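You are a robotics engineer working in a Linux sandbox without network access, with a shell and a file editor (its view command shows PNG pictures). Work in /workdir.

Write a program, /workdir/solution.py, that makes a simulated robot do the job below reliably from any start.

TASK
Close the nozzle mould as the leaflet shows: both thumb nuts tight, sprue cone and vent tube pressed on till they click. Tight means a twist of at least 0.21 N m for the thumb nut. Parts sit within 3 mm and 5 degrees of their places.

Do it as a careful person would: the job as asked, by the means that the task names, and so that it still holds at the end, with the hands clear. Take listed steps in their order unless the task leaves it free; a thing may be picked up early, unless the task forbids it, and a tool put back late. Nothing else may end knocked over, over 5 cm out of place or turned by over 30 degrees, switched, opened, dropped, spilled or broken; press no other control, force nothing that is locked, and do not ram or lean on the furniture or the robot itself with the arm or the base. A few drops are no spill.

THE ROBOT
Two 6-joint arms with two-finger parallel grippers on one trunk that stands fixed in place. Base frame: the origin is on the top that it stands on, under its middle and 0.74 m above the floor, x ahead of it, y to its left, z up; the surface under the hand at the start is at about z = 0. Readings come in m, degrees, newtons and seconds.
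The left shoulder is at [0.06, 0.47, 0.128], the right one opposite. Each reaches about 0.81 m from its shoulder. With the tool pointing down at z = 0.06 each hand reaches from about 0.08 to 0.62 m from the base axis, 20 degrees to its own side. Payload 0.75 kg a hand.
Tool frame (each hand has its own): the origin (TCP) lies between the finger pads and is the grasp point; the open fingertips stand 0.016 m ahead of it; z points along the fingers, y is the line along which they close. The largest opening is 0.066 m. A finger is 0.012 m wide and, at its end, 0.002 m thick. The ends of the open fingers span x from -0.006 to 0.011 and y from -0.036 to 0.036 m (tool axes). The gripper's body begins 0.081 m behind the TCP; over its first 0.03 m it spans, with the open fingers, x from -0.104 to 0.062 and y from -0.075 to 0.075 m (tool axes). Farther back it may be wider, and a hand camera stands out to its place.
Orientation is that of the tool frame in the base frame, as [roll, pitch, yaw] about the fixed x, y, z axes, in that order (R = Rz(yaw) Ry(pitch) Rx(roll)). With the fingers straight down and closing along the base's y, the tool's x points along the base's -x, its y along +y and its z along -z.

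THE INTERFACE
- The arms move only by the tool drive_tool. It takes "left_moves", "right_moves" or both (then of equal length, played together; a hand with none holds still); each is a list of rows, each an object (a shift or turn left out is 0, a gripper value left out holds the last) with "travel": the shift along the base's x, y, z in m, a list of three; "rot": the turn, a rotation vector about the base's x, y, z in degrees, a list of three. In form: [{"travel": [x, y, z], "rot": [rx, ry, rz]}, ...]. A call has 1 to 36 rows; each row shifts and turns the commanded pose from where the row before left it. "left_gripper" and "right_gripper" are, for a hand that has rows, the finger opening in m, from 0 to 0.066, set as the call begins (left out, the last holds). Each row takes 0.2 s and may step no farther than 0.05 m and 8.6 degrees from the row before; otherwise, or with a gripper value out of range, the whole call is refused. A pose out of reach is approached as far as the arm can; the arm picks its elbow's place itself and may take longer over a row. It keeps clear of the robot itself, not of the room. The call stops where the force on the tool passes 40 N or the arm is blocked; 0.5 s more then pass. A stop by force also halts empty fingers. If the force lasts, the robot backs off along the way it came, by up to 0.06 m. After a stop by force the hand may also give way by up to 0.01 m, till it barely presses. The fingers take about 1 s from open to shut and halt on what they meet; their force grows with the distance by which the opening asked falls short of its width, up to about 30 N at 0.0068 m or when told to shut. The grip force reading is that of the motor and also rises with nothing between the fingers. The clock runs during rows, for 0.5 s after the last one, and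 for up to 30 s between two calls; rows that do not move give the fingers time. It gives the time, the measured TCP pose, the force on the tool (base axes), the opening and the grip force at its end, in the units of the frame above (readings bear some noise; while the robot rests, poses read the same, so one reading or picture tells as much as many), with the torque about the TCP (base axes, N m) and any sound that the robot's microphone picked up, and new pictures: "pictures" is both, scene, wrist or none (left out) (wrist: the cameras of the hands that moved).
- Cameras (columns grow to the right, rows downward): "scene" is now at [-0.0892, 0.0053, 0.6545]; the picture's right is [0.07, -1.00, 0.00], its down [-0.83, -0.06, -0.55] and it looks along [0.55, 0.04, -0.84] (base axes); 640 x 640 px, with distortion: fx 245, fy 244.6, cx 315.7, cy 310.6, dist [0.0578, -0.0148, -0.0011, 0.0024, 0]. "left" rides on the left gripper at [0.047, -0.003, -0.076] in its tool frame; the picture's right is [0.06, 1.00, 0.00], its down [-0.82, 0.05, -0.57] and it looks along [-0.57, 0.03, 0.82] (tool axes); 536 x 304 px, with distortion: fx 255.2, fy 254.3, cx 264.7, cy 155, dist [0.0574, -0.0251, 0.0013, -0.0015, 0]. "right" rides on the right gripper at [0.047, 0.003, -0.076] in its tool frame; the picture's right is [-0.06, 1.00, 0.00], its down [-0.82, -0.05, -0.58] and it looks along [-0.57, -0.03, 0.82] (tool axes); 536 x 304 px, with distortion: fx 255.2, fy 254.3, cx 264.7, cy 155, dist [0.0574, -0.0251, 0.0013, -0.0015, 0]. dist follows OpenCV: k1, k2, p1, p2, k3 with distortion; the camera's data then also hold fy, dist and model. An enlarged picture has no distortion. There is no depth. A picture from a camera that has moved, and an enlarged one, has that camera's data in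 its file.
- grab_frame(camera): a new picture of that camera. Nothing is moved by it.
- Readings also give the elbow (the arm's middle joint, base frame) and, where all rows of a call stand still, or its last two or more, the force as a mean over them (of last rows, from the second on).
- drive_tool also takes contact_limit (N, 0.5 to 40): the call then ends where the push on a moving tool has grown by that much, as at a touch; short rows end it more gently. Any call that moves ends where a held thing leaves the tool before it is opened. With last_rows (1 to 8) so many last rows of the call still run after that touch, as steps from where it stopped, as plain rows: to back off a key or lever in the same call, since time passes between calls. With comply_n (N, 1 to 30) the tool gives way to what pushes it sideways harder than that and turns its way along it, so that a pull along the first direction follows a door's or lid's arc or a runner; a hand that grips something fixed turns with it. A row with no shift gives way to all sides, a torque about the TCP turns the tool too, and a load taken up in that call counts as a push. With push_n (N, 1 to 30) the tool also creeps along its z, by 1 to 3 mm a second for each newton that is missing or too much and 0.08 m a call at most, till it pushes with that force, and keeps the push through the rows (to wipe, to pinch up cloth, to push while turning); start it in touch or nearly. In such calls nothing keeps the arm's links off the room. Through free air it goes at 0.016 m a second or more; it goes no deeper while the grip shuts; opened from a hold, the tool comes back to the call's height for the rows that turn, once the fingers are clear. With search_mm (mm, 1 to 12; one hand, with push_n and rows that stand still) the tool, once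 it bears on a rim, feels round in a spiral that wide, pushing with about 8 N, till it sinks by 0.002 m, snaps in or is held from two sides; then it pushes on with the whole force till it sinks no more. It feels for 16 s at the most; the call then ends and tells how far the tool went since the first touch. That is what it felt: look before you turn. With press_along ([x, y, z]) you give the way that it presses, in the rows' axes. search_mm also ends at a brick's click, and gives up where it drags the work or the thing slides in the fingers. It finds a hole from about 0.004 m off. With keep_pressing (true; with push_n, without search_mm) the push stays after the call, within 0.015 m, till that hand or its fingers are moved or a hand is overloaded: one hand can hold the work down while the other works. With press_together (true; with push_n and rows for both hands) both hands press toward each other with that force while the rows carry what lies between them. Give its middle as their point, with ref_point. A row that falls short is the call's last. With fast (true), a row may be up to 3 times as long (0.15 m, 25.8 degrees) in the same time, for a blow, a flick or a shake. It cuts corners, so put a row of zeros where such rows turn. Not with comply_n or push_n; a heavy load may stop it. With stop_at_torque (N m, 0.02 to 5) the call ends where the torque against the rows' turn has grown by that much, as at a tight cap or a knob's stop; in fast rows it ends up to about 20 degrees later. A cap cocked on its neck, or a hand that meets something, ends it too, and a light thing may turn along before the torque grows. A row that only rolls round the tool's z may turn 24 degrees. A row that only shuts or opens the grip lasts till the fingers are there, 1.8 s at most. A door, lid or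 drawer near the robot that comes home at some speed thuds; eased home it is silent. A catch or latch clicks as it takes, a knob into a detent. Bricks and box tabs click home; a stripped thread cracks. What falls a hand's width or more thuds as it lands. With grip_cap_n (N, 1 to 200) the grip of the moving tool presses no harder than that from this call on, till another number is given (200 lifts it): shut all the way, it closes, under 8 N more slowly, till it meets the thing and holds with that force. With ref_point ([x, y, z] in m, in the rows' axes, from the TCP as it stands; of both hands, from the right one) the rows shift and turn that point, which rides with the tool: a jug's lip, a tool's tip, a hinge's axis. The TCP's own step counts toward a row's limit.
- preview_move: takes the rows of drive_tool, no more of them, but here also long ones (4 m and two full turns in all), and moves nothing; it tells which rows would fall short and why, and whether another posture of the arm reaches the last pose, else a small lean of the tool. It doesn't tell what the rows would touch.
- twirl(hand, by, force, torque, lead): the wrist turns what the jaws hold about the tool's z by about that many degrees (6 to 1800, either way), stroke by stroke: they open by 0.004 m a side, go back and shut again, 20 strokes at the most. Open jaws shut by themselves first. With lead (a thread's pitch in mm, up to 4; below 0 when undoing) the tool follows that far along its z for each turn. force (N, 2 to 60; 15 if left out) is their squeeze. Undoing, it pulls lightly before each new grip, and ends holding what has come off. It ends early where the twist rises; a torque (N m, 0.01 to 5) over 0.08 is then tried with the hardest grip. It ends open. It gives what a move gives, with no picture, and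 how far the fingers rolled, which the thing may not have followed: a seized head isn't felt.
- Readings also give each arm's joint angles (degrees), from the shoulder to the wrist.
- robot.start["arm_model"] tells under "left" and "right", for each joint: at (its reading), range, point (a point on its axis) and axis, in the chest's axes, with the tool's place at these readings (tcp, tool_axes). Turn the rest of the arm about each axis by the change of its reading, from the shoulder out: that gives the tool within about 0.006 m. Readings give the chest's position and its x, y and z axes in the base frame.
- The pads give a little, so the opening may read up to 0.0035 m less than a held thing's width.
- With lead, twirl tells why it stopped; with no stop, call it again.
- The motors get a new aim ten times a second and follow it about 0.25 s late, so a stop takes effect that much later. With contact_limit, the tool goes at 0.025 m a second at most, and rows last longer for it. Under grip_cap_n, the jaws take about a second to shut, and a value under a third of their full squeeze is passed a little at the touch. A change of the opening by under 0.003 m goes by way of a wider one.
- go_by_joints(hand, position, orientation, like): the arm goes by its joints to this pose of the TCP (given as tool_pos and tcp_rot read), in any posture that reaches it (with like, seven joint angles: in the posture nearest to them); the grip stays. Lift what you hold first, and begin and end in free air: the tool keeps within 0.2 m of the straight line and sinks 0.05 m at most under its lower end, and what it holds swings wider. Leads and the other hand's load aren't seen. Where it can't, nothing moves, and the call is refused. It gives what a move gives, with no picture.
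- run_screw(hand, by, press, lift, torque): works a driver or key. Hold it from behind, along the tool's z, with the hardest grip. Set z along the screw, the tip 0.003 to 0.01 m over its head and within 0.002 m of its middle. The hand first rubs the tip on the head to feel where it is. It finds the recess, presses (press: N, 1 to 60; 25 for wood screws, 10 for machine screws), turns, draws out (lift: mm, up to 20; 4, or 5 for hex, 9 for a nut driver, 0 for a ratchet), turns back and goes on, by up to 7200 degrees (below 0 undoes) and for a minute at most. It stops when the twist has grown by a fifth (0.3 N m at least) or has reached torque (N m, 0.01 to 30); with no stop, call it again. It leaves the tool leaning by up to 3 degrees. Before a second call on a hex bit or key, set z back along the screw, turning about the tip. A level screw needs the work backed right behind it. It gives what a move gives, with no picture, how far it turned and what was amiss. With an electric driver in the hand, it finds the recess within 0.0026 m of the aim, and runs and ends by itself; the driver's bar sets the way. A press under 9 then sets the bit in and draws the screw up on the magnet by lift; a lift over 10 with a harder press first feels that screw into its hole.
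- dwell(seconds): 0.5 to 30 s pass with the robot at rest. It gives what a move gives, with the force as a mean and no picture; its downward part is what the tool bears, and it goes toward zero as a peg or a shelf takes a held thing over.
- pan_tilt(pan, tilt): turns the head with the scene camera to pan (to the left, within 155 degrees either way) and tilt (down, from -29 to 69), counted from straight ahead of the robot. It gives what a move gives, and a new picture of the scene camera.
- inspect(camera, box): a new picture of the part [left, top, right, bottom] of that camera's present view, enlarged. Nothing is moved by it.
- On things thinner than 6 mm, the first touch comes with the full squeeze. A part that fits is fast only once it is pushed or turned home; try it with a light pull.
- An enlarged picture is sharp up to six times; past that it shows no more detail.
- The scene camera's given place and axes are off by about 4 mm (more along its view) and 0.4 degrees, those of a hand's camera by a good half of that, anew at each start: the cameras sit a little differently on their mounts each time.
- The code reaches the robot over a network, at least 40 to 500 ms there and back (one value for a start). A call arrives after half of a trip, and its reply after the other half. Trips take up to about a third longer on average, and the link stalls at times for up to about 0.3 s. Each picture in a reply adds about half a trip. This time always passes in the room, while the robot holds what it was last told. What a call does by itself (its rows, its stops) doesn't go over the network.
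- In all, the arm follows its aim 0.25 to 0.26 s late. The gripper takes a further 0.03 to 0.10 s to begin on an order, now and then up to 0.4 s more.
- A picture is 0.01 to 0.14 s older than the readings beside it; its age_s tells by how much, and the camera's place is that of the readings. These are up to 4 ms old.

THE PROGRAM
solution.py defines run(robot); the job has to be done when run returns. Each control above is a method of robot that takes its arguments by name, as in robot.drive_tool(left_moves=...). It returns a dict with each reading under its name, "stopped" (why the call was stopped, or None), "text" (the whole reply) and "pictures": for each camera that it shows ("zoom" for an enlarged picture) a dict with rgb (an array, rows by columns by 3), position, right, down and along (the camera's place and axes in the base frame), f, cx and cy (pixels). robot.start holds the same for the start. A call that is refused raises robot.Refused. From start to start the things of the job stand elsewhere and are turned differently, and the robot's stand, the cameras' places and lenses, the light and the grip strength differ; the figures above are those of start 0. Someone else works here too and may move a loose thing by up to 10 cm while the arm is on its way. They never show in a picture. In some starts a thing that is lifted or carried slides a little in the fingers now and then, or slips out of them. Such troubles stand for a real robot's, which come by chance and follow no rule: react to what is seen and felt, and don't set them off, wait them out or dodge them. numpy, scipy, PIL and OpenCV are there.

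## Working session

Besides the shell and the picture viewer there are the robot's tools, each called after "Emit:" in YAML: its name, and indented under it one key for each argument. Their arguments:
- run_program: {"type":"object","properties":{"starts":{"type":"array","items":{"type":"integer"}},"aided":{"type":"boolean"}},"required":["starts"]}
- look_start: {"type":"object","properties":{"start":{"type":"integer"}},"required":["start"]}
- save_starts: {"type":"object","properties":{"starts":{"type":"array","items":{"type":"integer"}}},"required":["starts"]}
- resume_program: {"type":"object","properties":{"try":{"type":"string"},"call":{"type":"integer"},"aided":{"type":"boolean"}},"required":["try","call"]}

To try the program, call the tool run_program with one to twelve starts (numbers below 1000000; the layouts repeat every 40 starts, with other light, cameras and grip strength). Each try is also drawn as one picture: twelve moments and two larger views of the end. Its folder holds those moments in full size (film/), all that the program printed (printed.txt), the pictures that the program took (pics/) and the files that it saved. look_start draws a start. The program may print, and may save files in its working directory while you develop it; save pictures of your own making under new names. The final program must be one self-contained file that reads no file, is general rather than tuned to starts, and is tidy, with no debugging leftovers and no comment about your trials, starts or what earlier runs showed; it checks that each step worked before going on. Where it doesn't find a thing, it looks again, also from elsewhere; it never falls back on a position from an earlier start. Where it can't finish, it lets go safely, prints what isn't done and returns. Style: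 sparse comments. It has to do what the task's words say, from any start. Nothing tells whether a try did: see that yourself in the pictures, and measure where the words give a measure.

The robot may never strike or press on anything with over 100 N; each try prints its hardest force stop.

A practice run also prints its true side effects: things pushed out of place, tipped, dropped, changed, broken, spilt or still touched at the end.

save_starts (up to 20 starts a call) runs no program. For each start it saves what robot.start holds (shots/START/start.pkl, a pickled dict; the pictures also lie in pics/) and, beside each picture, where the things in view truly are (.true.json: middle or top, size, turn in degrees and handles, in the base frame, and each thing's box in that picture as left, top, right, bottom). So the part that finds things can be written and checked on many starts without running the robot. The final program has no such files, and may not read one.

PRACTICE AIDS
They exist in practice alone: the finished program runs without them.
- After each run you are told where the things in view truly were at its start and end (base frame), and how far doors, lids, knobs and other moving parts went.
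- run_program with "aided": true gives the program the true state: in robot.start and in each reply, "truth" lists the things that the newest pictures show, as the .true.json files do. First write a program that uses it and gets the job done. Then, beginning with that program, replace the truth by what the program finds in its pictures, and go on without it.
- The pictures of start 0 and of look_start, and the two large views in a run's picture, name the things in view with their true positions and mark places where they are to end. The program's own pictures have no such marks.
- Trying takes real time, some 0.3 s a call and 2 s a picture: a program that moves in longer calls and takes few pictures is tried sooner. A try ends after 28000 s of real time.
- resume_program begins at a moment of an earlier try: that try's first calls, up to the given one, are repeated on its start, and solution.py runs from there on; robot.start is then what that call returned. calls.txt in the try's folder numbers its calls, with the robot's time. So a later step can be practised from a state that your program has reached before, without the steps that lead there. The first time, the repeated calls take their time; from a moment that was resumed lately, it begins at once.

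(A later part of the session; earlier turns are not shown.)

```bash
cd /workdir && cat src/g_arm.py src/h_bench.py
```

```text
# ---------------------------------------------------------------- an arm

class Trouble(Exception):
    pass


class NoWay(Trouble):
    pass


class Lost(Trouble):
    pass


SAG = np.array([0, 2.0, 1.5, 4, 8, 0]) * DEG  # of a joint, for each metre of lever
DRAG = np.array([0.15, 0.5, 0.25, 0.05, 0.12, 0.15]) * DEG
WANDER = spread(1.2, 0.35)
PLAY = spread(0.3, 0.1)
OPEN = 0.066


class Arm:
    """Drives one arm to true poses, learning from its pictures how these differ from the readings."""

    def __init__(self, robot, side):
        self.robot, self.side = robot, side
        self.link = Linkage(robot.start["arm_model"][side], np.array(robot.start["chest position"]))
        # joint offsets, flex of four joints, shift of the foot, and a remainder that holds only nearby
        self.error = np.zeros(19)
        self.cov = np.diag(np.r_[np.array([1.2, 1.2, 1.5, 2, 2, 3, 1, 1, 3, 3]) * DEG, [3 * MM] * 3, np.zeros(6)] ** 2)
        self.cov[13:, 13:] = WANDER
        self.q = self.order = self.load = self.hold = None
        self.bias, self.heard = np.zeros(6), ""
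        self.tuned, self.adrift = False, True
        self.take(robot.start)
        self.aim = self.T
        picture = robot.start["pictures"][side]
        view = View(picture, inv(self.link.tool(self.q)) @ camera_pose(picture))
        fingers = self.fingers(np.eye(4), self.width)
        Fit([(view, tip) for tip in fingers[::2]], {view: spread(1.5, 0.15)}, fingers, reach=16)
        self.mount = view.T
        self.foot = Body(FOOT, pose(self.link.shoulder * [1, 1, 0]))
        out = np.sign(self.link.shoulder[1])
        self.home = pose(self.link.shoulder + [0.23, out * 0.13, 0.12], pointing_down(0))

    def take(self, reply):
        self.reply = reply
        self.heard += str(reply.get("heard", ""))
        self.picture = reply.get("pictures", {}).get(self.side)
        self.width = reply[self.side + "_gripper_width"]
        q = self.link.solve(pose(reply[self.side + "_tool_pos"], euler(reply[self.side + "_tcp_rot"])), -1)
        joints = self.link.zero + self.link.sign * np.array(reply[self.side + "_joint angles"])[[0, 1, 3, 4, 5, 6]] * DEG
        if q is None or np.abs(q - joints).max() > DEG:
            q = joints
        if self.q is not None:
            keep = np.r_[np.ones(13), np.full(6, np.exp(-norm(q - self.q) / (60 * DEG)))]
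            self.error *= keep
            self.cov *= np.outer(keep, keep)
            self.cov[13:, 13:] += (1 - keep[-1] ** 2) * WANDER + PLAY
        self.q = q

    def offsets(self, q):
        return self.error[:6] + np.r_[0, self.error[6:10], 0] * self.link.jacobian(q)[2]

    def true(self, q):
        return nudged(shifted(self.link.tool(q + self.offsets(q)), self.error[10:13]), self.error[13:])

    @property
    def T(self):
        return self.true(self.q)

    def joints(self, T, margin=4 * DEG):
        """The readings at which the tool truly has this pose, or None."""
        q = self.link.solve(shifted(nudged(T, -self.error[13:]), -self.error[10:13]), -1)
        if q is None:
            return None
        q = q - self.offsets(q - self.offsets(q))
        low, high = self.link.limits.T
        return q if np.all((q > low + margin) & (q < high - margin)) and q[2] > 8 * DEG + 1.5 * margin else None

    def doubt(self, point):
        """How the pose of a point on the hand depends on the errors, and its covariance."""
        J = self.link.jacobian(self.q)
        J = np.c_[J, (J * J[2])[:, 1:5], np.eye(6)[:, :3], np.eye(6)]
        J[:3] += np.cross(J[3:].T, point - self.T[:3, 3]).T
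        return J, J @ self.cov @ J.T

    def learn(self, expected, seen, cov):
        J, S = self.doubt(expected[:3, 3])
        gain = self.cov @ J.T @ np.linalg.inv(S)
        self.error += gain @ gap(seen, expected)
        self.cov -= gain @ (S - cov) @ gain.T * 0.97
        self.cov = (self.cov + self.cov.T) / 2

    @staticmethod
    def fingers(T, width):
        return [Body(shape, T @ pose(Y * side * width / 2)) for side in FINGERS for shape in FINGERS[side]]

    def frame(self, q):
        points, axes, _ = self.link.frames(q + self.error[:6])
        along = unit(points[2:4] - points[1:3])
        return [Body(LIMB, pose(p, np.c_[np.cross(axes[1], z), axes[1], z])) for p, z in zip(points[1:3], along)] + [
            Body(PALM, self.true(q))]

    def bodies(self, q=None):
        frame = self.frame(self.q if q is None else q)
        T = frame[-1].T
        return frame + self.fingers(T, self.width) + ([self.load.at(T @ self.hold)] if self.load else [])

    def view(self):
        if self.picture is None:
            self.picture = self.robot.grab_frame(camera=self.side)["pictures"][self.side]
        return View(self.picture, self.T @ self.mount, self.fingers(self.T, self.width - 0.6 * MM))

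    def sync(self):
        """Makes the commanded pose known again; needs free air."""
        place, turn = (self.reply[self.side + key] for key in ("_tool_pos", "_tcp_rot"))
        order = pose(place + Z * 0.006, euler(turn))
        try:
            self.take(self.robot.go_by_joints(hand=self.side, position=order[:3, 3].tolist(), orientation=list(turn),
                                              like=list(self.reply[self.side + "_joint angles"])))
            self.order, self.adrift, self.bias = order, False, np.zeros(6)
        except self.robot.Refused:
            self.order = order if self.order is None else self.order

    def send(self, orders, picture=False, **options):
        rows = []
        for order in orders:
            step = gap(order, self.order)
            n = int(max(norm(step[:3]) / 0.048, norm(step[3:]) / (8.4 * DEG))) + 1
            rows += [{"travel": (step[:3] / n).round(7).tolist(), "rot": (step[3:] / n / DEG).round(5).tolist()}] * n
            self.order = order
        for first in range(0, len(rows), 36):
            if picture and first + 36 >= len(rows):
                options["pictures"] = "wrist"
            self.take(self.robot.drive_tool(**{self.side + "_moves": rows[first:first + 36]}, **options))
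            if not self.arrived():
                return False
        return True

    def arrived(self):
        if self.reply["stopped"] or "out of reach" in self.reply["text"]:
            self.order, self.aim, self.adrift = self.link.tool(self.q), self.T, True
            return False
        return True

    def drive(self, path, free=True, picture=False):
        """Follows true poses; in free air a stop is trouble, and the arm's lag is learnt."""
        orders, last, way = [], self.q, np.zeros(6)
        for T in path:
            q = self.joints(T, 2 * DEG)
            if q is None:
                raise NoWay(f"a pose is out of the {self.side} arm's reach")
            way = np.clip(way + (q - last) / (0.4 * DEG), -1, 1)
            orders.append(self.link.tool(q + SAG * self.link.jacobian(q)[2] + DRAG * way + self.bias))
            last = q
        self.aim = path[-1]
        done = self.send(orders + orders[-1:] * 2, picture)
        if free and not done:
            raise Trouble(f"the {self.side} arm was stopped on its way: {self.reply['stopped'] or 'out of reach'}")
        if free:
            self.bias += np.clip(0.35 * (last - self.q), -DEG, DEG)
        return done

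    def line(self, goal, start=None, step=0.015):
        start = self.aim if start is None else start
        d = gap(goal, start)
        n = int(max(norm(d[:3]) / step, norm(d[3:]) / (6 * DEG))) + 1
        return [nudged(start, d * (i + 1) / n) for i in range(n)]

    def move(self, goal, step=0.015, **options):
        return self.drive(self.line(goal, step=step), **options)

    @property
    def holding(self):
        return self.load is not None and self.width > 0.004

    def grip(self, width, picture=False):
        if abs(width - self.width) < 0.002 and not picture:
            return
        rows = 4 + int(abs(width - self.width) / 0.015)
        self.send([self.order] * rows, picture, **{self.side + "_gripper": float(np.clip(width, 0, OPEN))})

    def roll(self, angle, width=None, picture=False):
        """Sets the opening, then turns the last joint alone."""
        n = int(abs(angle) / (22 * DEG)) + 1
        axis = self.order[:3, 2]
        rows = [{"rot": (axis * angle / n / DEG).round(5).tolist()}] * n
        options = {"pictures": "wrist"} if picture else {}
        if width is not None:
            options[self.side + "_gripper"] = float(width)
            rows = [{"travel": [0, 0, 0]}] * 5 + rows
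        self.take(self.robot.drive_tool(**{self.side + "_moves": rows + [{"travel": [0, 0, 0]}]}, **options))
        self.order, self.aim = (T @ upright(0, 0, 0, angle) for T in (self.order, self.aim))
        return self.arrived()

    @property
    def twist(self):
        return -np.dot(self.reply[self.side + "_torque"], self.link.tool(self.q)[:3, 2])

    def raised(self, T, height=0.0):
        """The pose at this height or above, drawn in as far as the reach demands."""
        T = shifted(T, Z * max(height - T[2, 3], 0))
        inward = unit((self.link.shoulder - T[:3, 3]) * [1, 1, 0]) * 0.004
        for _ in range(60):
            if self.joints(T, 6 * DEG) is not None:
                return T
            T = shifted(T, inward)
        raise NoWay(f"a pose is out of the {self.side} arm's reach")

    def route(self, goal, others):
        best = -1.0, None
        for height in max(self.aim[2, 3], goal[2, 3]) + np.arange(0, 0.16, 0.025):
            try:
                a, b = self.raised(self.aim, height), self.raised(goal, height)
            except NoWay:
                continue
            qa, qb = self.joints(a), self.joints(b)
            n = int(max(np.abs(qa - qb)[:3].max() / (4 * DEG), np.abs(qa - qb)[[0, 5]].sum() / (8 * DEG))) + 1
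            for tuck in (0, 0.06, 0.12):
                path = []
                for share in np.linspace(0, 1, n + 1):
                    T = self.true(qa + (qb - qa) * share)
                    inward = unit((self.link.shoulder - T[:3, 3]) * [1, 1, 0])
                    path.append(shifted(T, inward * tuck * np.sin(share * np.pi)))
                angles = [self.joints(T) for T in path]
                if any(q is None for q in angles):
                    continue
                room = min(clearance(self.bodies(q), others) for q in angles)
                if room > best[0] + 0.002:
                    best = room, self.line(a, step=0.03) + path + [b] + self.line(goal, b, step=0.025)
                if room > 0.022:
                    return best[1]
        if best[0] < 0.006:
            raise NoWay(f"the {self.side} arm has no free way")
        return best[1]

    def travel(self, goal, others, picture=False):
        self.drive(self.route(goal, others), picture=picture)


# ---------------------------------------------------------------- what is where

class Bench:
    def __init__(self, robot):
        self.robot = robot
        self.left, self.right = self.arms = Arm(robot, "left"), Arm(robot, "right")
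        self.things = [Part(kind) for kind in "leaflet plate lid half half core clip clip tube nut nut cone".split()]
        self.leaflet, self.plate, self.lid = self.things[:3]
        self.scene = robot.start["pictures"]["scene"]

    def standing(self, but=None):
        return [p for p in self.things if p.T is not None and p not in (but, self.left.load, self.right.load)]

    def obstacles(self, arm, but=None):
        other = self.right if arm is self.left else self.left
        return self.standing(but) + MAST + other.bodies() + [other.foot]

    def travel(self, arm, goal, picture=False):
        for other in self.arms:
            if other is not arm:
                self.park(other)
        arm.travel(goal, self.obstacles(arm), picture)

    def park(self, arm):
        if arm.aim is not arm.home:
            arm.travel(arm.home, self.obstacles(arm))

    def scene_view(self, picture):
        hands = [b for arm in self.arms for b in arm.frame(arm.q) + arm.fingers(arm.T, arm.width) + [arm.foot]]
        return View(picture, screens=MAST + hands)

    def close_up(self, body):
        camera = self.scene
        v = apply(inv(camera_pose(camera)), body.middle)
        lens = np.array([[camera["f"], 0, camera["cx"]], [0, camera["fy"], camera["cy"]], [0, 0, 1]])
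        uv = cv2.projectPoints(v[None], np.zeros(3), np.zeros(3), lens, np.array(camera["dist"], float))[0].ravel()
        size = np.array(camera["rgb"].shape[1::-1])
        half = np.clip(camera["f"] * (body.shape.radius + 0.03) / v[2], size.min() / 12, size.min() / 2)
        uv = np.clip(uv, half, size - half)
        reply = self.robot.inspect(camera="scene", box=np.r_[uv - half, uv + half].tolist())
        return self.scene_view(reply["pictures"]["zoom"])

    def overviews(self):
        for arm in self.arms:
            self.park(arm)
        for pan, tilt in ((6, 56), (35, 52), (-30, 52), (4, 66)):
            self.scene = self.robot.pan_tilt(pan=pan, tilt=tilt)["pictures"]["scene"]
            yield self.scene_view(self.scene)

    def survey(self):
        """Finds the things that stand on the table."""
        for view in self.overviews():
            for part in self.things:
                for T in sightings(view, part, self.standing())[:3] if part.T is None else ():
                    near = view if part is self.leaflet else self.close_up(part.at(T))
                    share, T = settle(near, part, T, self.standing())
                    note('found', part.kind, share, T[:2, 3], yaw_of(T) / DEG)
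                    if share > 0.62:
                        part.T = T
                        break
            if len(self.standing()) == len(self.things):
                return

    def review(self):
        """Looks for the loose parts that are no longer where they were."""
        for part in self.things[2:]:
            if part.T is not None and not part.seat:
                view = self.close_up(part)
                fit = Fit([(view, part)], {view: spread(4, 0.2)}, self.standing(), 32, 0.1)
                count, share = fit.support(part, creases=True)
                note('review', part.kind, count, share)
                if share < 0.6 and sum(len(t.uv) for t in fit.traces) > 25:
                    part.T = None
        for part in self.things[2:]:
            if part.T is None:
                self.find(part, thorough=False)

    def find(self, part, thorough=True, hints=()):
        """Finds a part however it lies: with the head, and if need be with the hands' cameras."""
        view = next(self.overviews())
        if hints and self.confirm(part, self.close_up(self.plate), [(1, part.at(T)) for T in hints]):
            return True
        rough = sightings(view, part, self.standing())[:3]
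        seeds = [apply(T, part.shape.middle) for T in rough] if rough and not part.colour else [
            seed for seed, _ in patches(view, part, self.standing())[2][:3]]
        if any(self.identify(part, self.close_up(part.at(pose(seed - part.shape.middle))), [seed]) for seed in seeds):
            return True
        if not thorough:
            return False
        if not part.colour:
            grid = np.mgrid[-0.105:0.11:0.03, -0.06:0.1:0.03, 0.02:0.03].reshape(3, -1).T
            if self.identify(part, self.close_up(self.plate), apply(self.plate.T, grid)):
                return True
        places = [(self.plate.middle, turn) for turn in (-100, 0, 100)] + [
            (np.array([x, y, 0.0]), 0) for y in (0.45, 0.15, -0.15, -0.45) for x in (0.12, 0.32, 0.52) if x > 0.2 or abs(y) < 0.2]
        for point, turn in places:
            view = self.peer(self.nearest(point), point, turn, 0.2)
            if view and any(self.identify(part, view, [seed]) for seed, _ in patches(view, part, self.standing())[2][:2]):
                return True
        return False

    def identify(self, part, view, seeds):
        found = guesses(view, part, seeds, self.standing(), False)
        if found[0][0] < 0.78:
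            found = sorted(found + guesses(view, part, [found[0][1].middle], self.standing(), True), key=lambda s: -s[0])
        shot(view, [found[0][1]], self.standing(), 'guess', part.kind, [(m, tilt_of(b.T) / DEG) for m, b in found[:5]])
        return found[0][0] > 0.45 and self.confirm(part, view, found[:10])

    def confirm(self, part, view, found):
        """Decides between poses of a part with a second picture, taken by a hand."""
        point, others = found[0][1].middle, self.standing()
        arm = self.nearest(point)
        views = {view: spread(4, 0.3)}
        for turn in (-50, 50):
            second = self.peer(arm, point, turn, max(0.12, 2 * part.shape.radius))
            if second:
                views[second] = arm.doubt(second.T[:3, 3])[1]
        before, tries = {v: v.T for v in views}, []
        for _, body in found:
            second = list(views)[-1]
            uv = second.project(body.middle) + best_shift(second, [body], others, 20)[0]
            shift = second.on_level(uv, body.middle[2]) - body.middle
            body.T, view.T = shifted(body.T, shift), shifted(view.T, shift)
            fit = Fit([(v, body) for v in views], {**views, body: spread(6, 8)}, others, 20, 0.1)
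            tries.append((fit.merit(body), body, {v: v.T for v in views}))
            for v in views:
                v.T = before[v]
        merit, body, poses = max(tries, key=lambda s: s[0])
        for k, v in enumerate(views): v.T = poses[v]; shot(v, [body], others, f'confirm{k}', merit)
        angle, _, rest = part.nearest_rest(body.T)
        note('CONFIRM', part.kind, sorted([(m, tilt_of(b.T) / DEG) for m, b, _ in tries])[::-1][:4], body.middle / MM, 'off rest', angle / DEG, body.hull[:, 2].min() / MM, truth(part.kind, body.middle))
        if merit < 0.55:
            return False
        part.T = rest if angle < 7 * DEG and body.hull[:, 2].min() < 0.005 else body.T
        return True

    def nearest(self, point):
        arm = self.left if point[1] > 0 else self.right
        if not arm.tuned:
            self.tune(arm)
        return arm

    def viewpoint(self, arm, point, turn, distance):
        out = (point - arm.link.shoulder) * [1, 1, 0]
        lean = np.clip(np.arctan2(norm(out) - 0.42, 0.33), 0, 40 * DEG) - np.clip((0.22 - norm(out)) / 0.3, 0, 0.4)
        R = rot(np.cross(unit(out), Z) * lean) @ pointing_down(np.arctan2(out[1], out[0]) + turn * DEG)
        return arm.raised(pose(point - R[:, 2] * distance + R[:, 0] * 0.04, R), max(0.15, distance - 0.03))

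    def peer(self, arm, point, turn, distance):
        """A hand's picture of a point, if the hand gets there."""
        try:
            arm.grip(OPEN)
            self.travel(arm, self.viewpoint(arm, point, turn, distance), picture=True)
        except NoWay:
            return None
        self.look(arm)
        return arm.view()

    def look(self, arm, part=None):
        """Corrects the hand's pose, its load and the things near it from its picture."""
        view = arm.view()
        if arm.load:
            self.check_load(arm, view)
        expected, others = view.T, self.standing()
        doubt = arm.doubt(expected[:3, 3])[1]
        blur = view.f * (np.sqrt(np.diag(doubt)[:3].max()) / 0.2 + np.sqrt(np.diag(doubt)[3:].max()))
        marks = [p for p in others if p is not self.leaflet and norm(p.middle - expected[:3, 3]) < 0.45
                 and (blur > 10 or len(Trace(view, p, others).uv) > 10)]
        before = {p: p.T for p in marks}
        if blur > 6 and marks:
            aim_view(view, marks, others, min(2.5 * blur, 60), (0,) if blur < 15 else range(-9, 10, 3))
        aimed = view.T
        while marks:
            free = {p: on_table(0.3, 0.3) if p.seat else on_table(2.5, 2) for p in marks if p is not self.plate}
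            fit = Fit([(view, p) for p in marks], {view: doubt, **free}, others, reach=16 if blur > 3 or part else 8)
            support = {p: fit.support(p) for p in marks}
            good = [p for p in marks if support[p][0] >= 6 and support[p][1] > 0.45]
            if good == marks:
                arm.learn(expected, view.T, fit.cov(view) + spread(0.15, 0.06))
                break
            view.T, marks = aimed, good
            for p, T in before.items():
                p.T = T
        for p in marks:
            p.T = nudged(before[p], gap(p.T, before[p]) * [1, 1, 0, 0, 0, 1])
        shot(view, list(before), others, 'look', f'blur {blur:.1f}', gap(view.T, expected) / U, {p.kind: fit.support(p) for p in marks}, [p.kind for p in before if p not in marks])
        return marks

    def check_load(self, arm, view):
        part, tool = arm.load, arm.T
        if not arm.holding:
            raise Lost(f"the {part.kind} slipped out")

        def fitted(x, z, pitch, loose):
            held = part.at(tool @ pose(PINCH + [x * MM, 0, z * MM], rot(Y * pitch * DEG)) @ pose(-PINCH) @ arm.hold)
            lever = np.kron(np.eye(2), tool[:3, :3])
            lever[:3, 3:] = np.cross(tool[:3, :3].T, held.T[:3, 3] - apply(tool, PINCH)).T
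            doubt = lever @ spread([0.7 * loose, 0.4, 0.7 * loose], [0.5 * loose, 1.5 * loose, 0.7 * loose]) @ lever.T
            count, share = Fit([(view, held)], {held: doubt}, self.standing(), 11 * loose, 0.3).support()
            return count ** 0.5 * share * (1 if loose == 1 else 0.88), share, held

        tries = [fitted(0, 0, 0, 1)]
        for enough, slides in ((0.8, [(0, 0, 0)]),
                               (0.72, [(7, 0, 0), (-7, 0, 0), (0, 7, 0), (0, 0, 12), (0, 0, -12)]),
                               (0.6, [(x, 4, pitch) for x in (0, 12, -12) for pitch in range(-75, 76, 15)])):
            if max(t[1] for t in tries) < enough:
                tries += [fitted(*slide, 3) for slide in slides]
        _, share, held = max(tries, key=lambda s: s[0])
        shot(view, [held], self.standing(), 'hold', len(tries), share, gap(inv(tool) @ held.T, arm.hold) / U)
        if share < 0.5:
            raise Lost(f"the {part.kind} is not seen in the fingers")
        arm.hold = inv(tool) @ held.T
        view.riders.append(held.at(inv(view.T) @ held.T))

    def look_from_head(self, arm):
        """Corrects the hand's pose from how the head sees its load over the mould."""
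        held = arm.load.at(arm.T @ arm.hold)
        view, expected = self.close_up(self.plate), held.T
        mould = [self.plate] + [p for p in self.standing() if p.seat]
        others = self.standing() + [held]
        Fit([(view, p) for p in mould], {view: spread(3, 0.3)}, others)
        fit = Fit([(view, p) for p in mould + [held]], {view: spread(3, 0.3), held: arm.doubt(expected[:3, 3])[1]}, others)
        count, share = fit.support(held)
        shot(view, mould + [held], others, 'head', (count, share), fit.support(self.plate), gap(held.T, expected) / U)
        if count > 30 and share > 0.55 and fit.support(self.plate)[1] > 0.5:
            arm.learn(expected, held.T, fit.cov(held) + spread(0.2, 0.1))

    def examine(self, arm, part, doubt):
        """The pose of a part on the mould as the hand and the head see it together, or None."""
        hand, head = arm.view(), self.close_up(self.plate)
        body = part.at(part.T)
        others = self.standing(part) + [body]
        mould = [self.plate] + [p for p in self.standing(part) if p.seat]
        views = {hand: arm.doubt(hand.T[:3, 3])[1], head: spread(3, 0.3)}
        Fit([(v, p) for v in views for p in mould], views, others)
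        fit = Fit([(v, p) for v in views for p in mould + [body]], {**views, body: doubt}, others, 16, 0.25)
        count, share = fit.support(body)
        for v in views: shot(v, mould + [body], others, 'exam' + 'hH'[v is head], (count, share), gap(body.T, part.T) / U)
        return body.T if count > 15 and share > 0.55 else None

    def tune(self, arm):
        """Looks at the mould from several sides to learn the arm's errors."""
        seen = 0
        for turn in (0, 75, -75, 30, -30):
            self.travel(arm, self.viewpoint(arm, self.plate.T[:3, 3], turn, 0.22), picture=True)
            seen += self.plate in self.look(arm)
            if seen == 3:
                arm.tuned = True
                return
        raise Trouble(f"the {arm.side} hand's camera does not show the mould")
```

```bash
cd /workdir && cat src/i_handle.py
```

```text
# ---------------------------------------------------------------- picking and setting down

PINCH = np.array([3.2, 0, 16.7]) * MM  # the middle between the fingertips, in tool axes
CARRY = 0.075


class Grasp:
    """The tool's pose in a part's axes, and the part's width there."""

    def __init__(self, T, width):
        self.T, self.width = T, width
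        self.pinch, self.opening = apply(T, PINCH), min(width + 0.018, OPEN)


def from_above(pinch, width, *headings):
    return [Grasp(pose(np.array(pinch) * MM, pointing_down(h * DEG)) @ pose(-PINCH), width * MM) for h in headings]


def fan(centre, depth, width, axis):
    """Grasps from all round a closing line."""
    frames = [swing(Y, way * axis) @ rot(Y * lean * DEG) for way in (1, -1) for lean in range(0, 360, 6)]
    return [Grasp(pose((centre + R[:, 2] * depth) * MM, R) @ pose(-PINCH), width * MM) for R in frames]


FITTING = {"core": from_above((0, 0, 30), 22.5, 0), "half": from_above((0, 46, 36), 13.4, -90),
           "clip": from_above((1, 0, 28), 31.3, 0), "lid": from_above((0, 0, 2.5), 49.9, 0, 180),
           "nut": from_above((-2, 0, 4), 29.5, 0), "cone": from_above((0, 0, 27), 42.1, 0),
           "tube": from_above((0, 0, 22), 15.6, 0)}
MOVING = {"core": fan((0, 0, 32), 2, 22.5, Y) + fan((0, 0, 30), 4, 54.8, X),
          "half": fan((0, 45, 36), 1, 13.4, X) + fan((40, 14, 28), 0, 56, Z) + fan((-40, 14, 28), 0, 56, Z),
          "clip": fan((0, 0, 29), 1, 31.3, Y) + fan((0, 7, 31), 1, 23, X) + fan((0, -7, 31), 1, 23, X),
          "lid": fan((0, 0, 5), 2, 49.9, Y),
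          "nut": fan((0, 0, 10), 5, 29.5, Y) + fan((0, 0, 10), 0, 29.5, Y),
          "cone": fan((0, 0, 33), 4, 42.1, Y), "tube": fan((0, 0, 24), 2.5, 15.6, Y)}


def above_table(T):
    """Which tool poses point down and keep the hand off the table."""
    def lowest(points):
        return (T[..., 2, :3] @ np.transpose(points)).min(-1) + T[..., 2, 3]

    tips = [PINCH + [x, y, 0] for x in (-0.005, 0.005) for y in (-0.028, 0.028)]
    return (T[..., 2, 2] < -0.5) & (abs(T[..., 2, 1]) < 0.7) & (lowest(PALM.hull) > 0.01) & (lowest(tips) > 1.4 * MM)


def backed(T, distance):
    return T @ pose(-Z * distance)


class Handler(Bench):
    def ease(self, arm, T):
        """How far a tool pose is from the arm's limits: 1 is comfortable, below 0 out of reach."""
        low, high = arm.link.limits.T
        least = 25 * DEG
        for V in (T, shifted(T, Z * 0.03)):
            q = arm.joints(V, 8 * DEG)
            if q is None:
                return -1.0
            least = min(least, np.min(q - low), np.min(high - q), q[2] / 2, q[4] - 15 * DEG)
        return least / (25 * DEG)

    def room(self, arm, T, part, opening):
        hand = arm.frame(arm.joints(T))[1:] + [Body(PALM, backed(T, 0.03))]
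        fingers = arm.fingers(T, opening)
        others = self.standing(part)
        return min(clearance(fingers, others, 0.02), clearance(hand, others, 0.03) - 0.008,
                   clearance(hand + fingers, MAST + [a.foot for a in self.arms], 0.05) - 0.018)

    def choices(self, arm, part, grasps, T, least, easy=0.0):
        """For each grasp that can take the part at this pose, the best of the poses in which it looks the same."""
        twins = T @ part.twins
        for grasp in grasps:
            tools, options = twins @ grasp.T, []
            possible = np.flatnonzero(above_table(tools))
            hand = arm.fingers(grasp.T, grasp.opening) + [Body(PALM, grasp.T)]
            for k in possible if len(possible) and clearance(hand, [part.at(np.eye(4))], 0.01) > MM else ():
                ease = self.ease(arm, tools[k])
                room = self.room(arm, tools[k], part, grasp.opening) if ease > easy else -1
                if room > least:
                    worth = ease + room / 0.01 - 0.1 * abs(arm.joints(tools[k])[5]) - 10 * abs(tools[k][2, 1])
                    options.append((worth, k))
            if options:
                yield twins[max(options)[1]], grasp

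    def free_spots(self, part, rest, arm):
        spots = np.mgrid[0.07:0.5:0.015, -0.45:0.55:0.015, 0.01:0.02].reshape(3, -1).T
        others = self.standing(part) + MAST + [arm.foot]
        room = np.min([b.distance(spots) for b in others], 0) - norm(apply(rest, part.shape.hull)[:, :2]).max()
        far = norm((spots - arm.link.shoulder)[:, :2])
        worth = (np.minimum(room, 0.045) - 0.2 * np.maximum(abs(far - 0.38) - 0.08, 0)
                 - 0.02 * norm(spots - part.middle))
        chosen = []
        for k in np.argsort(-worth):
            if room[k] > 0.015 and 0.24 < far[k] < 0.55 and (not chosen or norm(chosen - spots[k]).min() > 0.025):
                chosen.append(spots[k] * [1, 1, 0])
        return chosen

    def place_for(self, arm, part, T, grasp, rest, taker, wanted, least):
        """Where a part, taken at pose T, can be laid so that the taker can grasp it as wanted."""
        reach = 0.55 + 0.2 * np.sin(tilt_of(rest @ grasp.T))
        spots = [s for s in self.free_spots(part, rest, taker) if norm((s - arm.link.shoulder)[:2]) < reach]
        for spot in spots[:45]:
            for turn in sorted(range(-165, 181, 15), key=abs):
                V = upright(*spot, yaw_of(T @ inv(rest)) + turn * DEG) @ rest
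                if (self.ease(arm, V @ grasp.T) > 0.55 and self.room(arm, V @ grasp.T, part, grasp.opening) > least
                        and (not wanted or any(self.choices(taker, part, wanted, V, least + 0.004, 0.7)))):
                    return V
        return None

    def plan_relay(self, part, taker, fitting):
        """A move that stands the part up, or lays it where the next step can be taken."""
        def suiting(grasps, rests):
            return [g for g in grasps if any(above_table(r @ g.T) and abs((r @ g.T)[2, 1]) < 0.1 for r in rests)]

        lying = part.nearest_rest(part.T)[1]
        arms = sorted(self.arms, key=lambda arm: norm(arm.link.shoulder - part.middle) - 0.2 * (arm is taker))
        for least in (0.008, 0.002):
            for turns, rest in [r for r in part.rests if r[0] <= lying]:
                grasps = suiting(MOVING[part.kind], [rest])
                wanted = suiting(grasps, [r for n, r in part.rests if n < turns]) if turns else fitting
                if not wanted:
                    continue
                grasps.sort(key=lambda g: round((rest @ g.T)[2, 2], 2) + (g.width != grasps[0].width))
                for grasp in grasps:
                    for arm in arms:
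                        for T, _ in self.choices(arm, part, [grasp], part.T, least):
                            V = self.place_for(arm, part, T, grasp, rest, arm if turns else taker, wanted, least)
                            if V is None and lying and not turns:
                                V = self.place_for(arm, part, T, grasp, rest, arm, None, least)
                            if V is not None:
                                return arm, T, grasp, V
        raise Trouble(f"there is no way to take the {part.kind}")

    def fetch(self, part, takers):
        """Brings the part into one of the takers' hands, by one of its grasps."""
        for _ in range(7):
            for arm, grasps in takers:
                options = list(self.choices(arm, part, grasps, part.T, 0.003))
                if options:
                    part.T, grasp = min(options, key=lambda o: abs(arm.joints(o[0] @ o[1].T)[5]))
                    self.pick(arm, part, grasp)
                    return arm
            arm, part.T, grasp, place = self.plan_relay(part, *takers[0])
            note('relay', arm.side, part.kind, place[:2, 3], 'leans', 180 - tilt_of(part.T @ grasp.T) / DEG, 180 - tilt_of(place @ grasp.T) / DEG, 'tilts', tilt_of(part.T) / DEG, tilt_of(place) / DEG, grasp.width / MM)
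            self.pick(arm, part, grasp)
            self.set_down(arm, place)
        raise Trouble(f"the {part.kind} did not come within reach")

    def pick(self, arm, part, grasp):
        if not arm.tuned:
            self.tune(arm)
        arm.grip(grasp.opening)
        over = np.max((grasp.pinch - part.shape.hull) @ grasp.T[:3, 2]) + 0.008
        self.travel(arm, arm.raised(backed(part.T @ grasp.T, over + 0.035), 0.07), picture=True)
        for back in (over, 0, 0, 0, None):
            if part not in self.look(arm, part):
                raise Lost(f"the {part.kind} is not where it was")
            miss = apply(inv(arm.T) @ part.T, grasp.pinch) - PINCH
            note('pick', part.kind, miss / MM)
            if back is None or (norm(miss[:2]) < 1.3 * MM and abs(miss[2]) < 1.8 * MM):
                break
            arm.move(arm.raised(backed(part.T @ grasp.T, back)), picture=True)
        hold, ideal = inv(arm.T) @ part.T, inv(grasp.T)
        arm.grip(0)
        note('gripped', arm.width / MM, grasp.width / MM, arm.reply[arm.side + '_finger_force'])
        if not -0.005 < arm.width - grasp.width < 0.003:
            raise Lost(f"the fingers did not get the {part.kind}")
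        R = rot(Y * gap(hold, ideal)[4]) @ ideal[:3, :3]
        arm.load, arm.hold = part, pose(apply(hold, grasp.pinch) * [1, 0, 1], R) @ pose(-grasp.pinch)
        self.lift(arm, Z * CARRY)
        self.look(arm)

    def lift(self, arm, way):
        """Takes the hand away, slowly at first."""
        start = arm.aim = arm.T
        near = arm.raised(shifted(start, unit(way) * 0.028))
        far = arm.raised(shifted(start, way), CARRY)
        arm.drive(arm.line(near, step=0.008) + arm.line(far, near, 0.02), picture=True)
        if arm.adrift:
            arm.sync()

    def carry(self, arm, T):
        self.travel(arm, arm.raised(T @ inv(arm.hold)), picture=True)
        return self.look(arm)

    def lowered(self, arm, T):
        """The tool's pose with its load at T, leaning less if the hand would meet the table."""
        for _ in range(30):
            tool = T @ inv(arm.hold)
            if Body(PALM, tool).hull[:, 2].min() > 0.008:
                break
            T = arm.load.landed(nudged(T, np.r_[0, 0, 0, unit(np.cross(Z, tool[:3, 2])) * DEG]))
        return tool

    def set_down(self, arm, T):
        part = arm.load
        self.carry(arm, shifted(T, Z * CARRY))
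        arm.move(shifted(self.lowered(arm, T), Z * 0.012), picture=True)
        self.look(arm)
        self.let_down(arm, T)
        if part not in self.look(arm, part):
            raise Lost(f"the {part.kind} does not lie where it was put")

    def let_down(self, arm, T):
        arm.move(shifted(self.lowered(arm, T), -Z * 0.002), step=0.004, free=False)
        arm.load.T, arm.load = arm.load.nearest_rest(arm.T @ arm.hold)[2], None
        self.let_go(arm)

    def let_go(self, arm, distance=0.07):
        arm.grip(arm.width + 0.013)
        self.lift(arm, -arm.T[:3, 2] * distance)

    def free_hands(self):
        """Puts aside what a hand still holds, and takes the hands clear."""
        for arm in self.arms:
            if arm.holding:
                self.lift(arm, Z * max(0.03, 0.16 - arm.T[2, 3]))
                part, T = arm.load, arm.T @ arm.hold
                rest = part.nearest_rest(T)[2]
                rest = part.landed(pose(R=swing(T[:3, :3] @ max((rest @ part.twins)[:, 2, :3], key=T[2, :3].dot), Z) @ T[:3, :3]) @ pose(-part.shape.middle))
                place = self.place_for(arm, part, T, Grasp(inv(arm.hold), arm.width), rest, arm, None, 0.002)
                if place is None:
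                    raise Trouble(f"there is no room to put the {part.kind} down")
                self.travel(arm, arm.raised(shifted(place, Z * CARRY) @ inv(arm.hold)))
                self.let_down(arm, place)
            elif arm.aim is not arm.home:
                arm.load = None
                self.let_go(arm, 0.07 if arm.T[2, 3] < 0.14 else 0.03)
```

```bash
cd /workdir && cat src/j_job.py; cat dev/hook.py dev/rec.py
```

```text
# ---------------------------------------------------------------- the job

TIGHT = 0.34  # N m beyond the wrist's own friction


class Seat:
    """A part's place on a base part, and the points over it, in mm, where it has to find a narrow way."""

    def __init__(self, name, base, place, yaws, gates, clear=None):
        self.name, self.kind, self.base, self.yaws = name, name.split()[-1], base, yaws
        self.place, self.gates = np.array(place) * MM, np.array(gates) * MM
        self.clear = np.array(clear or gates[0]) * MM
        self.yaw, self.part = yaws[0], None
        self.snaps, self.clicked = self.kind in ("cone", "tube"), False

    def turned(self, yaw):
        return self.base.T @ upright(*self.place, yaw * DEG)

    @property
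    def T(self):
        return self.turned(self.yaw)

    def miss(self, T):
        return gap(inv(self.T) @ T, np.eye(4))

    def holds(self, part):
        miss = min((self.miss(T) for T in part.T @ part.twins), key=lambda m: norm(m[3:]))
        height = THREAD + 0.002 if self.kind == "nut" else 0.0025
        return (norm(miss[:2]) < 0.0026 and abs(miss[2]) < height and norm(miss[3:5 if part.round else 6]) < 4 * DEG
                and self.clicked == self.snaps)


class Job(Handler):
    def __init__(self, robot):
        super().__init__(robot)
        plate, lid = self.plate, self.lid
        stud = STUD_TOP - DECK
        self.seats = [
            Seat("core", plate, (0, 0, DECK), (0, 180), [(0, 0, 15)]),
            Seat("far half", plate, (0, 0, DECK), (0,), [(0, -0.5, 8)], (0, 2, 50)),
            Seat("near half", plate, (0, 0, DECK), (180,), [(0, 0, 8)], (0, 4, 56)),
            Seat("right clip", plate, (60.2, 0, DECK), (0,), [(1.1, 0, 54)], (-1.5, 0, stud)),
            Seat("left clip", plate, (-60.2, 0, DECK), (180,), [(1.1, 0, 54)], (-1.5, 0, stud)),
            Seat("lid", plate, (0, 0, DECK + 56), (0,), [(0, 0, stud - 56), (0, 0, 10)]),
            Seat("right nut", plate, (STUD, 0, DECK + 66), (90, 45, 135, 0), [(0, 0, stud - 66)]),
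            Seat("left nut", plate, (-STUD, 0, DECK + 66), (90, 45, 135, 0), [(0, 0, stud - 66)]),
            Seat("sprue cone", lid, (SPRUE, 0, 10), (90, -90, 45, 0), [(0, 0, 10)]),
            Seat("vent tube", lid, (VENT, 0, 10), (135, -135, 180, 90), [(0, 0, 10)])]
        self.clamped = False

    def do(self):
        for arm in self.arms:
            arm.sync()
        self.retry("finding the mould", self.get_bearings, 3)
        for seat in self.seats[:8]:
            self.fill(seat)
        self.clamp(*self.seats[6:8])
        for seat in self.seats[8:]:
            self.fill(seat)

    def retry(self, name, step, tries):
        for attempt in range(tries):
            try:
                if attempt:
                    self.free_hands()
                return step(attempt)
            except (Trouble, self.robot.Refused) as trouble:
                print(f"{name}: {trouble}")
                note('TROUBLE', name, trouble)
                if STRICT: raise
        raise Trouble(f"{name} failed")

    def get_bearings(self, attempt):
        for part in self.things:
            part.T = None
        self.survey()
        if self.plate.T is None:
            raise Trouble("the base plate is not seen")
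        if self.plate.T[1, 0] > 0:
            self.plate.T = turned(self.plate, 180).T
        self.tune(self.left)

    def fill(self, seat):
        loose = [p for p in self.things if p.kind == seat.kind and not p.seat]
        part = min(loose, key=lambda p: np.inf if p.T is None else p.T[1, 3])

        def step(attempt):
            note('=====', seat.name, self.left.reply['t'])
            if attempt or part.T is None:
                hints = [part.T, seat.T] if part.seat else []
                part.T = part.seat = None
                if not self.find(part, hints=hints):
                    raise Trouble(f"the {part.kind} is not found")
                self.review()
            if not seat.holds(part):
                self.fit(self.fetch(part, self.takers(seat)), seat)
            part.seat = seat
            if seat.kind == "nut":
                self.run_down(seat, part)
            else:
                T = min(part.T @ part.twins, key=lambda T: norm(seat.miss(T)[3:]))
                part.T = upright(*T[:2, 3], seat.T[2, 3], yaw_of(T))
            seat.part = part

        self.retry(seat.name, step, 8)

    def takers(self, seat):
        """The arms that work well at a seat, each with its grasps."""
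        ease = {arm: [(max(self.ease(arm, seat.turned(yaw) @ grasp.T) for yaw in seat.yaws), grasp)
                      for grasp in FITTING[seat.kind]] for arm in self.arms}
        for least in (0.8, 0.55, 0):
            takers = [(arm, [grasp for e, grasp in ease[arm] if e > least]) for arm in self.arms]
            takers = [(arm, grasps) for arm, grasps in takers if grasps]
            if takers:
                return takers
        raise Trouble(f"the place of the {seat.name} is out of reach")

    def bring(self, arm, seat, offset, step=0.012, stir=0.0, free=True, hold=None):
        """Moves the load to a point over its seat, and tells where the cameras then show it."""
        path = arm.line(seat.T @ pose(offset) @ inv(arm.hold if hold is None else hold), step=step)
        path[:-1] = [shifted(T, rot(Z * 0.45 * k) @ X * stir * np.sin(1.2 * k)) for k, T in enumerate(path[:-1])]
        arm.drive(path, free, picture=True)
        seat.clicked |= seat.snaps and "snap" in arm.heard
        if not any(p is self.plate or p.seat for p in self.look(arm)):
            raise Lost("the mould is not seen")
        if seat.kind == "lid":
            self.look_from_head(arm)
        miss = seat.miss(arm.T @ arm.hold)
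        note('gauge', miss / U, 'aim', seat.miss(arm.aim @ arm.hold)[:3] / MM, 'F', arm.reply.get(arm.side + '_mean force'), sound(arm.reply))
        return miss

    def work_in(self, arm, seat, gate, rise):
        """Feels the load through a narrow place."""
        depth = {"clip": 0.014, "nut": 0.007}.get(seat.kind, 0.008)
        start = np.r_[(seat.clear if seat.kind == "half" else gate)[:2], gate[2] + rise]
        for attempt in range(7):
            self.bring(arm, seat, start)
            miss = self.bring(arm, seat, gate + Z * 0.004, 0.005)
            if norm(miss[:2] - gate[:2]) > 1.6 * MM and attempt % 3 == 0:
                continue
            miss = self.bring(arm, seat, gate - Z * depth, 0.0007, min(1 + 0.4 * attempt, 2.5) * MM, False)
            if miss[2] + abs(miss[4]) * STUD * MM * (seat.kind == "lid") < gate[2] - depth + 0.0045:
                return miss
        raise Trouble(f"the {seat.name} does not go on")

    def push_home(self, arm, seat, miss):
        hold, height = arm.hold, THREAD * (seat.kind == "nut")
        for extra in (0.002, 0.006, 0.011, 0.016, 0.021, None):
            heel = min(miss[3], 0) * 0.03 * (seat.kind == "half")
            if seat.clicked if seat.snaps else miss[2] + heel < height + 2 * MM:
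                return
            if extra:
                stir = (extra > 0.005) * MM
                step = 0.001 if stir or seat.snaps else 0.004
                miss = self.bring(arm, seat, Z * (height - extra), step, stir, False, hold)
        raise Trouble(f"the {seat.name} does not go home")

    def release(self, arm, seat, part):
        """Lets go of a part on the mould and measures it."""
        self.let_go(arm, 0.11)
        arm.grip(OPEN, picture=True)
        T = self.examine(arm, part, spread([0.15, 0.15, 2], [1, 1, 8]) if part.kind == "nut" else spread(2, 2))
        if T is None:
            raise Lost(f"the {seat.name} is not seen in its place")
        part.T = T
        note('SEATED', seat.name, seat.miss(T) / U)
        if not seat.holds(part):
            raise Trouble(f"the {seat.name} does not sit right")

    def fit(self, arm, seat):
        part, arm.heard = arm.load, ""
        seat.yaw = max(seat.yaws, key=lambda yaw: round(min(self.ease(arm, seat.turned(yaw) @ inv(arm.hold)), 0.5), 1))
        self.carry(arm, seat.T @ pose(seat.clear + Z * max(0.018, 0.115 - seat.T[2, 3] - seat.clear[2])))
        if seat.clear[2] > seat.gates[0][2]:
            self.bring(arm, seat, seat.clear + Z * 0.008)
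        for gate, rise in zip(seat.gates, (0.013, 0.008)):
            miss = self.work_in(arm, seat, gate, rise)
        self.push_home(arm, seat, miss)
        if seat.kind == "nut":
            self.start_nut(arm, seat, part)
        else:
            T = arm.T @ arm.hold
            part.T, part.seat, arm.load = upright(*T[:2, 3], seat.T[2, 3], yaw_of(T)), seat, None
        self.release(arm, seat, part)

    def start_nut(self, arm, seat, nut):
        """Catches the thread by turning about the stud, wherever the nut sits in the fingers."""
        angle = min(80 * DEG, 165 * DEG - arm.q[5])
        start = inv(seat.T) @ arm.aim
        arm.drive([seat.T @ upright(0, 0, 0, -a) @ start for a in np.linspace(0, angle, 11)], free=False)
        nut.T = upright(*seat.T[:2, 3], seat.T[2, 3] + THREAD - LEAD * angle, yaw_of(arm.T @ arm.hold))
        nut.seat, arm.load = seat, None
        arm.grip(0.046, picture=True)
        self.centre(arm, nut)
        self.wind(arm, nut)

    def wind(self, arm, nut):
        """Screws a nut to just above the lid; farther down it would tip the lid."""
        while (angle := (nut.seat.miss(nut.T)[2] - 0.4 * MM) / LEAD) > 10 * DEG:
            if arm.q[5] + min(angle, np.pi) > 168 * DEG:
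                self.turn_back(arm, nut)
            self.turn_nut(arm, nut, min(angle, 168 * DEG - arm.q[5]))

    def run_down(self, seat, nut):
        for _ in range(4):
            if seat.miss(nut.T)[2] < 1.4 * MM:
                return
            arm = self.straddle(nut)
            self.wind(arm, nut)
            self.release(arm, seat, nut)
        raise Trouble(f"the {seat.name} does not run down")

    def turn_nut(self, arm, nut, angle):
        width = FITTING["nut"][0].width
        if not arm.roll(angle, 0 if arm.width > width + 0.003 else None) or abs(arm.width - width) > 0.004:
            raise Trouble(f"the fingers lost the {nut.seat.name}")
        nut.T = nut.T @ upright(0, 0, -LEAD * angle, -angle)
        note('turn', angle / DEG, arm.twist, arm.width / MM, arm.reply[arm.side + '_ft_force'], sound(arm.reply))

    def round_nut(self, arm, nut, roll):
        """The tool's pose on a nut's axis with its flats between the fingers, nearest to this roll of the wrist."""
        poses = nut.T @ nut.twins @ pose(Z * (PINCH[2] + 0.005), pointing_down(0))
        options = [(abs(q[5] - roll), k) for k, T in enumerate(poses) if (q := arm.joints(T)) is not None]
        if not options:
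            raise NoWay(f"the {nut.seat.name} is out of reach")
        return poses[min(options)[1]]

    def centre(self, arm, nut):
        for _ in range(2):
            self.look(arm)
            goal = self.round_nut(arm, nut, arm.q[5])
            miss = gap(goal, arm.T)
            note('centre', miss / U)
            if norm(miss[:2]) < 1.3 * MM and abs(miss[2]) < 2 * MM and norm(miss[3:5]) < 1.5 * DEG:
                break
            arm.move(goal, 0.006, picture=True)

    def turn_back(self, arm, nut):
        arm.roll(-((arm.q[5] + 168 * DEG) // nut.period) * nut.period, 0.04, picture=True)
        self.centre(arm, nut)

    def straddle(self, nut):
        arm = self.takers(nut.seat)[0][0]
        nut.T = upright(*nut.seat.T[:2, 3], nut.T[2, 3], yaw_of(nut.T))
        arm.grip(0.042)
        self.travel(arm, arm.raised(backed(self.round_nut(arm, nut, -110 * DEG), 0.03)), picture=True)
        self.centre(arm, nut)
        return arm

    def tighten(self, nut, torque, back):
        arm = self.straddle(nut)
        arm.roll(4 * DEG)
        idle, twist, angle = np.clip(arm.twist, 0.02, 0.15), 0.0, 0.0
        while twist < torque:
            if angle > 4 * np.pi:
                raise Trouble(f"the {nut.seat.name} does not get tight")
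            if arm.q[5] > 160 * DEG:
                self.turn_back(arm, nut)
            step = (8 if angle and twist < 0.08 else 3) * DEG
            self.turn_nut(arm, nut, step)
            twist, angle = arm.twist - idle, angle + step
        note('TIGHT', nut.seat.name, idle, twist, angle / DEG)
        if back:
            self.turn_nut(arm, nut, -back * DEG)
        self.release(arm, nut.seat, nut)

    def clamp(self, first, second):
        """Levels the lid between the nuts, then tightens both."""
        for seat, torque, back in ((second, 0.12, 45), (first, TIGHT, 0), (second, TIGHT, 0)):
            self.retry(f"tightening the {seat.name}", lambda _: self.tighten(seat.part, torque, back), 4)
        self.clamped = True


def run(robot):
    job = Job(robot)
    try:
        job.do()
    except Trouble as trouble:
        undone = [seat.name for seat in job.seats if not seat.part] + ["tightening"] * (not job.clamped)
        print(f"Stopped: {trouble}. Not done: {', '.join(undone)}.")
    try:
        job.free_hands()
        for arm in job.arms:
            job.park(arm)
    except (Trouble, robot.Refused) as trouble:
        print(f"The hands stay where they are: {trouble}.")

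import os as _os
U = np.array([MM] * 3 + [DEG] * 3)
STRICT = False
_rec = None
def _fmt(x):
    if isinstance(x, dict): return '{' + ' '.join(f'{k}:{_fmt(v)}' for k, v in x.items()) + '}'
    if isinstance(x, (list, tuple, np.ndarray)): return '[' + ' '.join(_fmt(v) for v in x) + ']'
    if isinstance(x, (float, np.floating)): return f'{x:.2f}' if abs(x) < 1 else f'{x:.1f}'
    return str(x)
def note(*a):
    if _rec: open('notes.txt', 'a').write(f'{_rec.n} ' + ' '.join(_fmt(x) for x in a) + '\n')
def sound(r):
    return [l for l in r['text'].split('\n') if l and not l.startswith(('t:', 'left_', 'right_', 'chest', 'head', 'left joints', 'right joints'))]
def shot(view, bodies, others, name, *a):
    note('  ' + name, *a)
    if not _rec: return
    _os.makedirs('dbg', exist_ok=True)
    k = 1.5 if view.size[0] < 600 else 1.0
    im = cv2.resize((255 * (view.rgb.clip(0, 255) / 255) ** 0.7).astype(np.uint8), None, fx=k, fy=k, interpolation=cv2.INTER_CUBIC)
    for b in bodies:
        t = Trace(view, b, list(others) + list(bodies), spacing=5)
        if len(t.uv) < 1: continue
        t.search(3, 0.25); m, w = t.match(1.0)
        for u, mm, ww in zip(t.uv, m, w):
            cv2.circle(im, tuple((((u + 0.5) * k - 0.5) * 16).round().astype(int).tolist()), 14, (0, 255, 0) if abs(mm) < 1 and ww > 0.03 else (255, 0, 255), -1, cv2.LINE_AA, 4)
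    cv2.imwrite(f'dbg/{_rec.n:03d}_{name}.jpg', im[:, :, ::-1])
_run = run
def run(robot):
    global _rec
    _rec = Rec(robot)
    _run(_rec)
def load_job(robot, name):
    global _rec
    _rec = Rec(robot)
    class Un(_pickle.Unpickler):
        def find_class(self, module, n):
            return globals()[n] if module == 'solmod' else super().find_class(module, n)
    job = Un(open(f'/workdir/states/{name}.pkl', 'rb')).load()
    for o in (job, *job.arms): o.robot = _rec
    return job
def truth(kind, p):
    ts = [t for t in (_rec.truth if _rec else []) if kind in t['name'].split()]
    if not ts: return None
    t = min(ts, key=lambda t: norm(np.array(t['centre']) - p))
    return ('TRUE', (np.array(t['centre']) - p) / MM, t.get('tilt'))

import pickle as _pickle
class Rec:
    def __init__(self, robot):
        self._r = robot; self.start = robot.start; self.Refused = robot.Refused
        self._f = open('log.pkl', 'wb'); self.tag = ''; self.n = 0; self.truth = []
        self._put('start', {}, robot.start)
    def _put(self, name, kw, r):
        r = dict(r)
        r['pictures'] = {k: {a: (cv2.imencode('.png', b)[1] if a == 'rgb' else b) for a, b in v.items()} for k, v in r.get('pictures', {}).items()}
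        _pickle.dump((self.n, name, self.tag, kw, r), self._f); self._f.flush()
    def __getattr__(self, name):
        def call(**kw):
            r = getattr(self._r, name)(**kw)
            self.n += 1
            if r.get('truth') and r.get('pictures'): self.truth = r['truth']
            self._put(name, kw, r)
            return r
        return call
def load_log(path):
    out = []
    with open(path, 'rb') as f:
        while True:
            try: e = _pickle.load(f)
            except EOFError: break
            for v in e[4]['pictures'].values(): v['rgb'] = cv2.imdecode(v['rgb'], 1)
            out.append(e)
    return out
```

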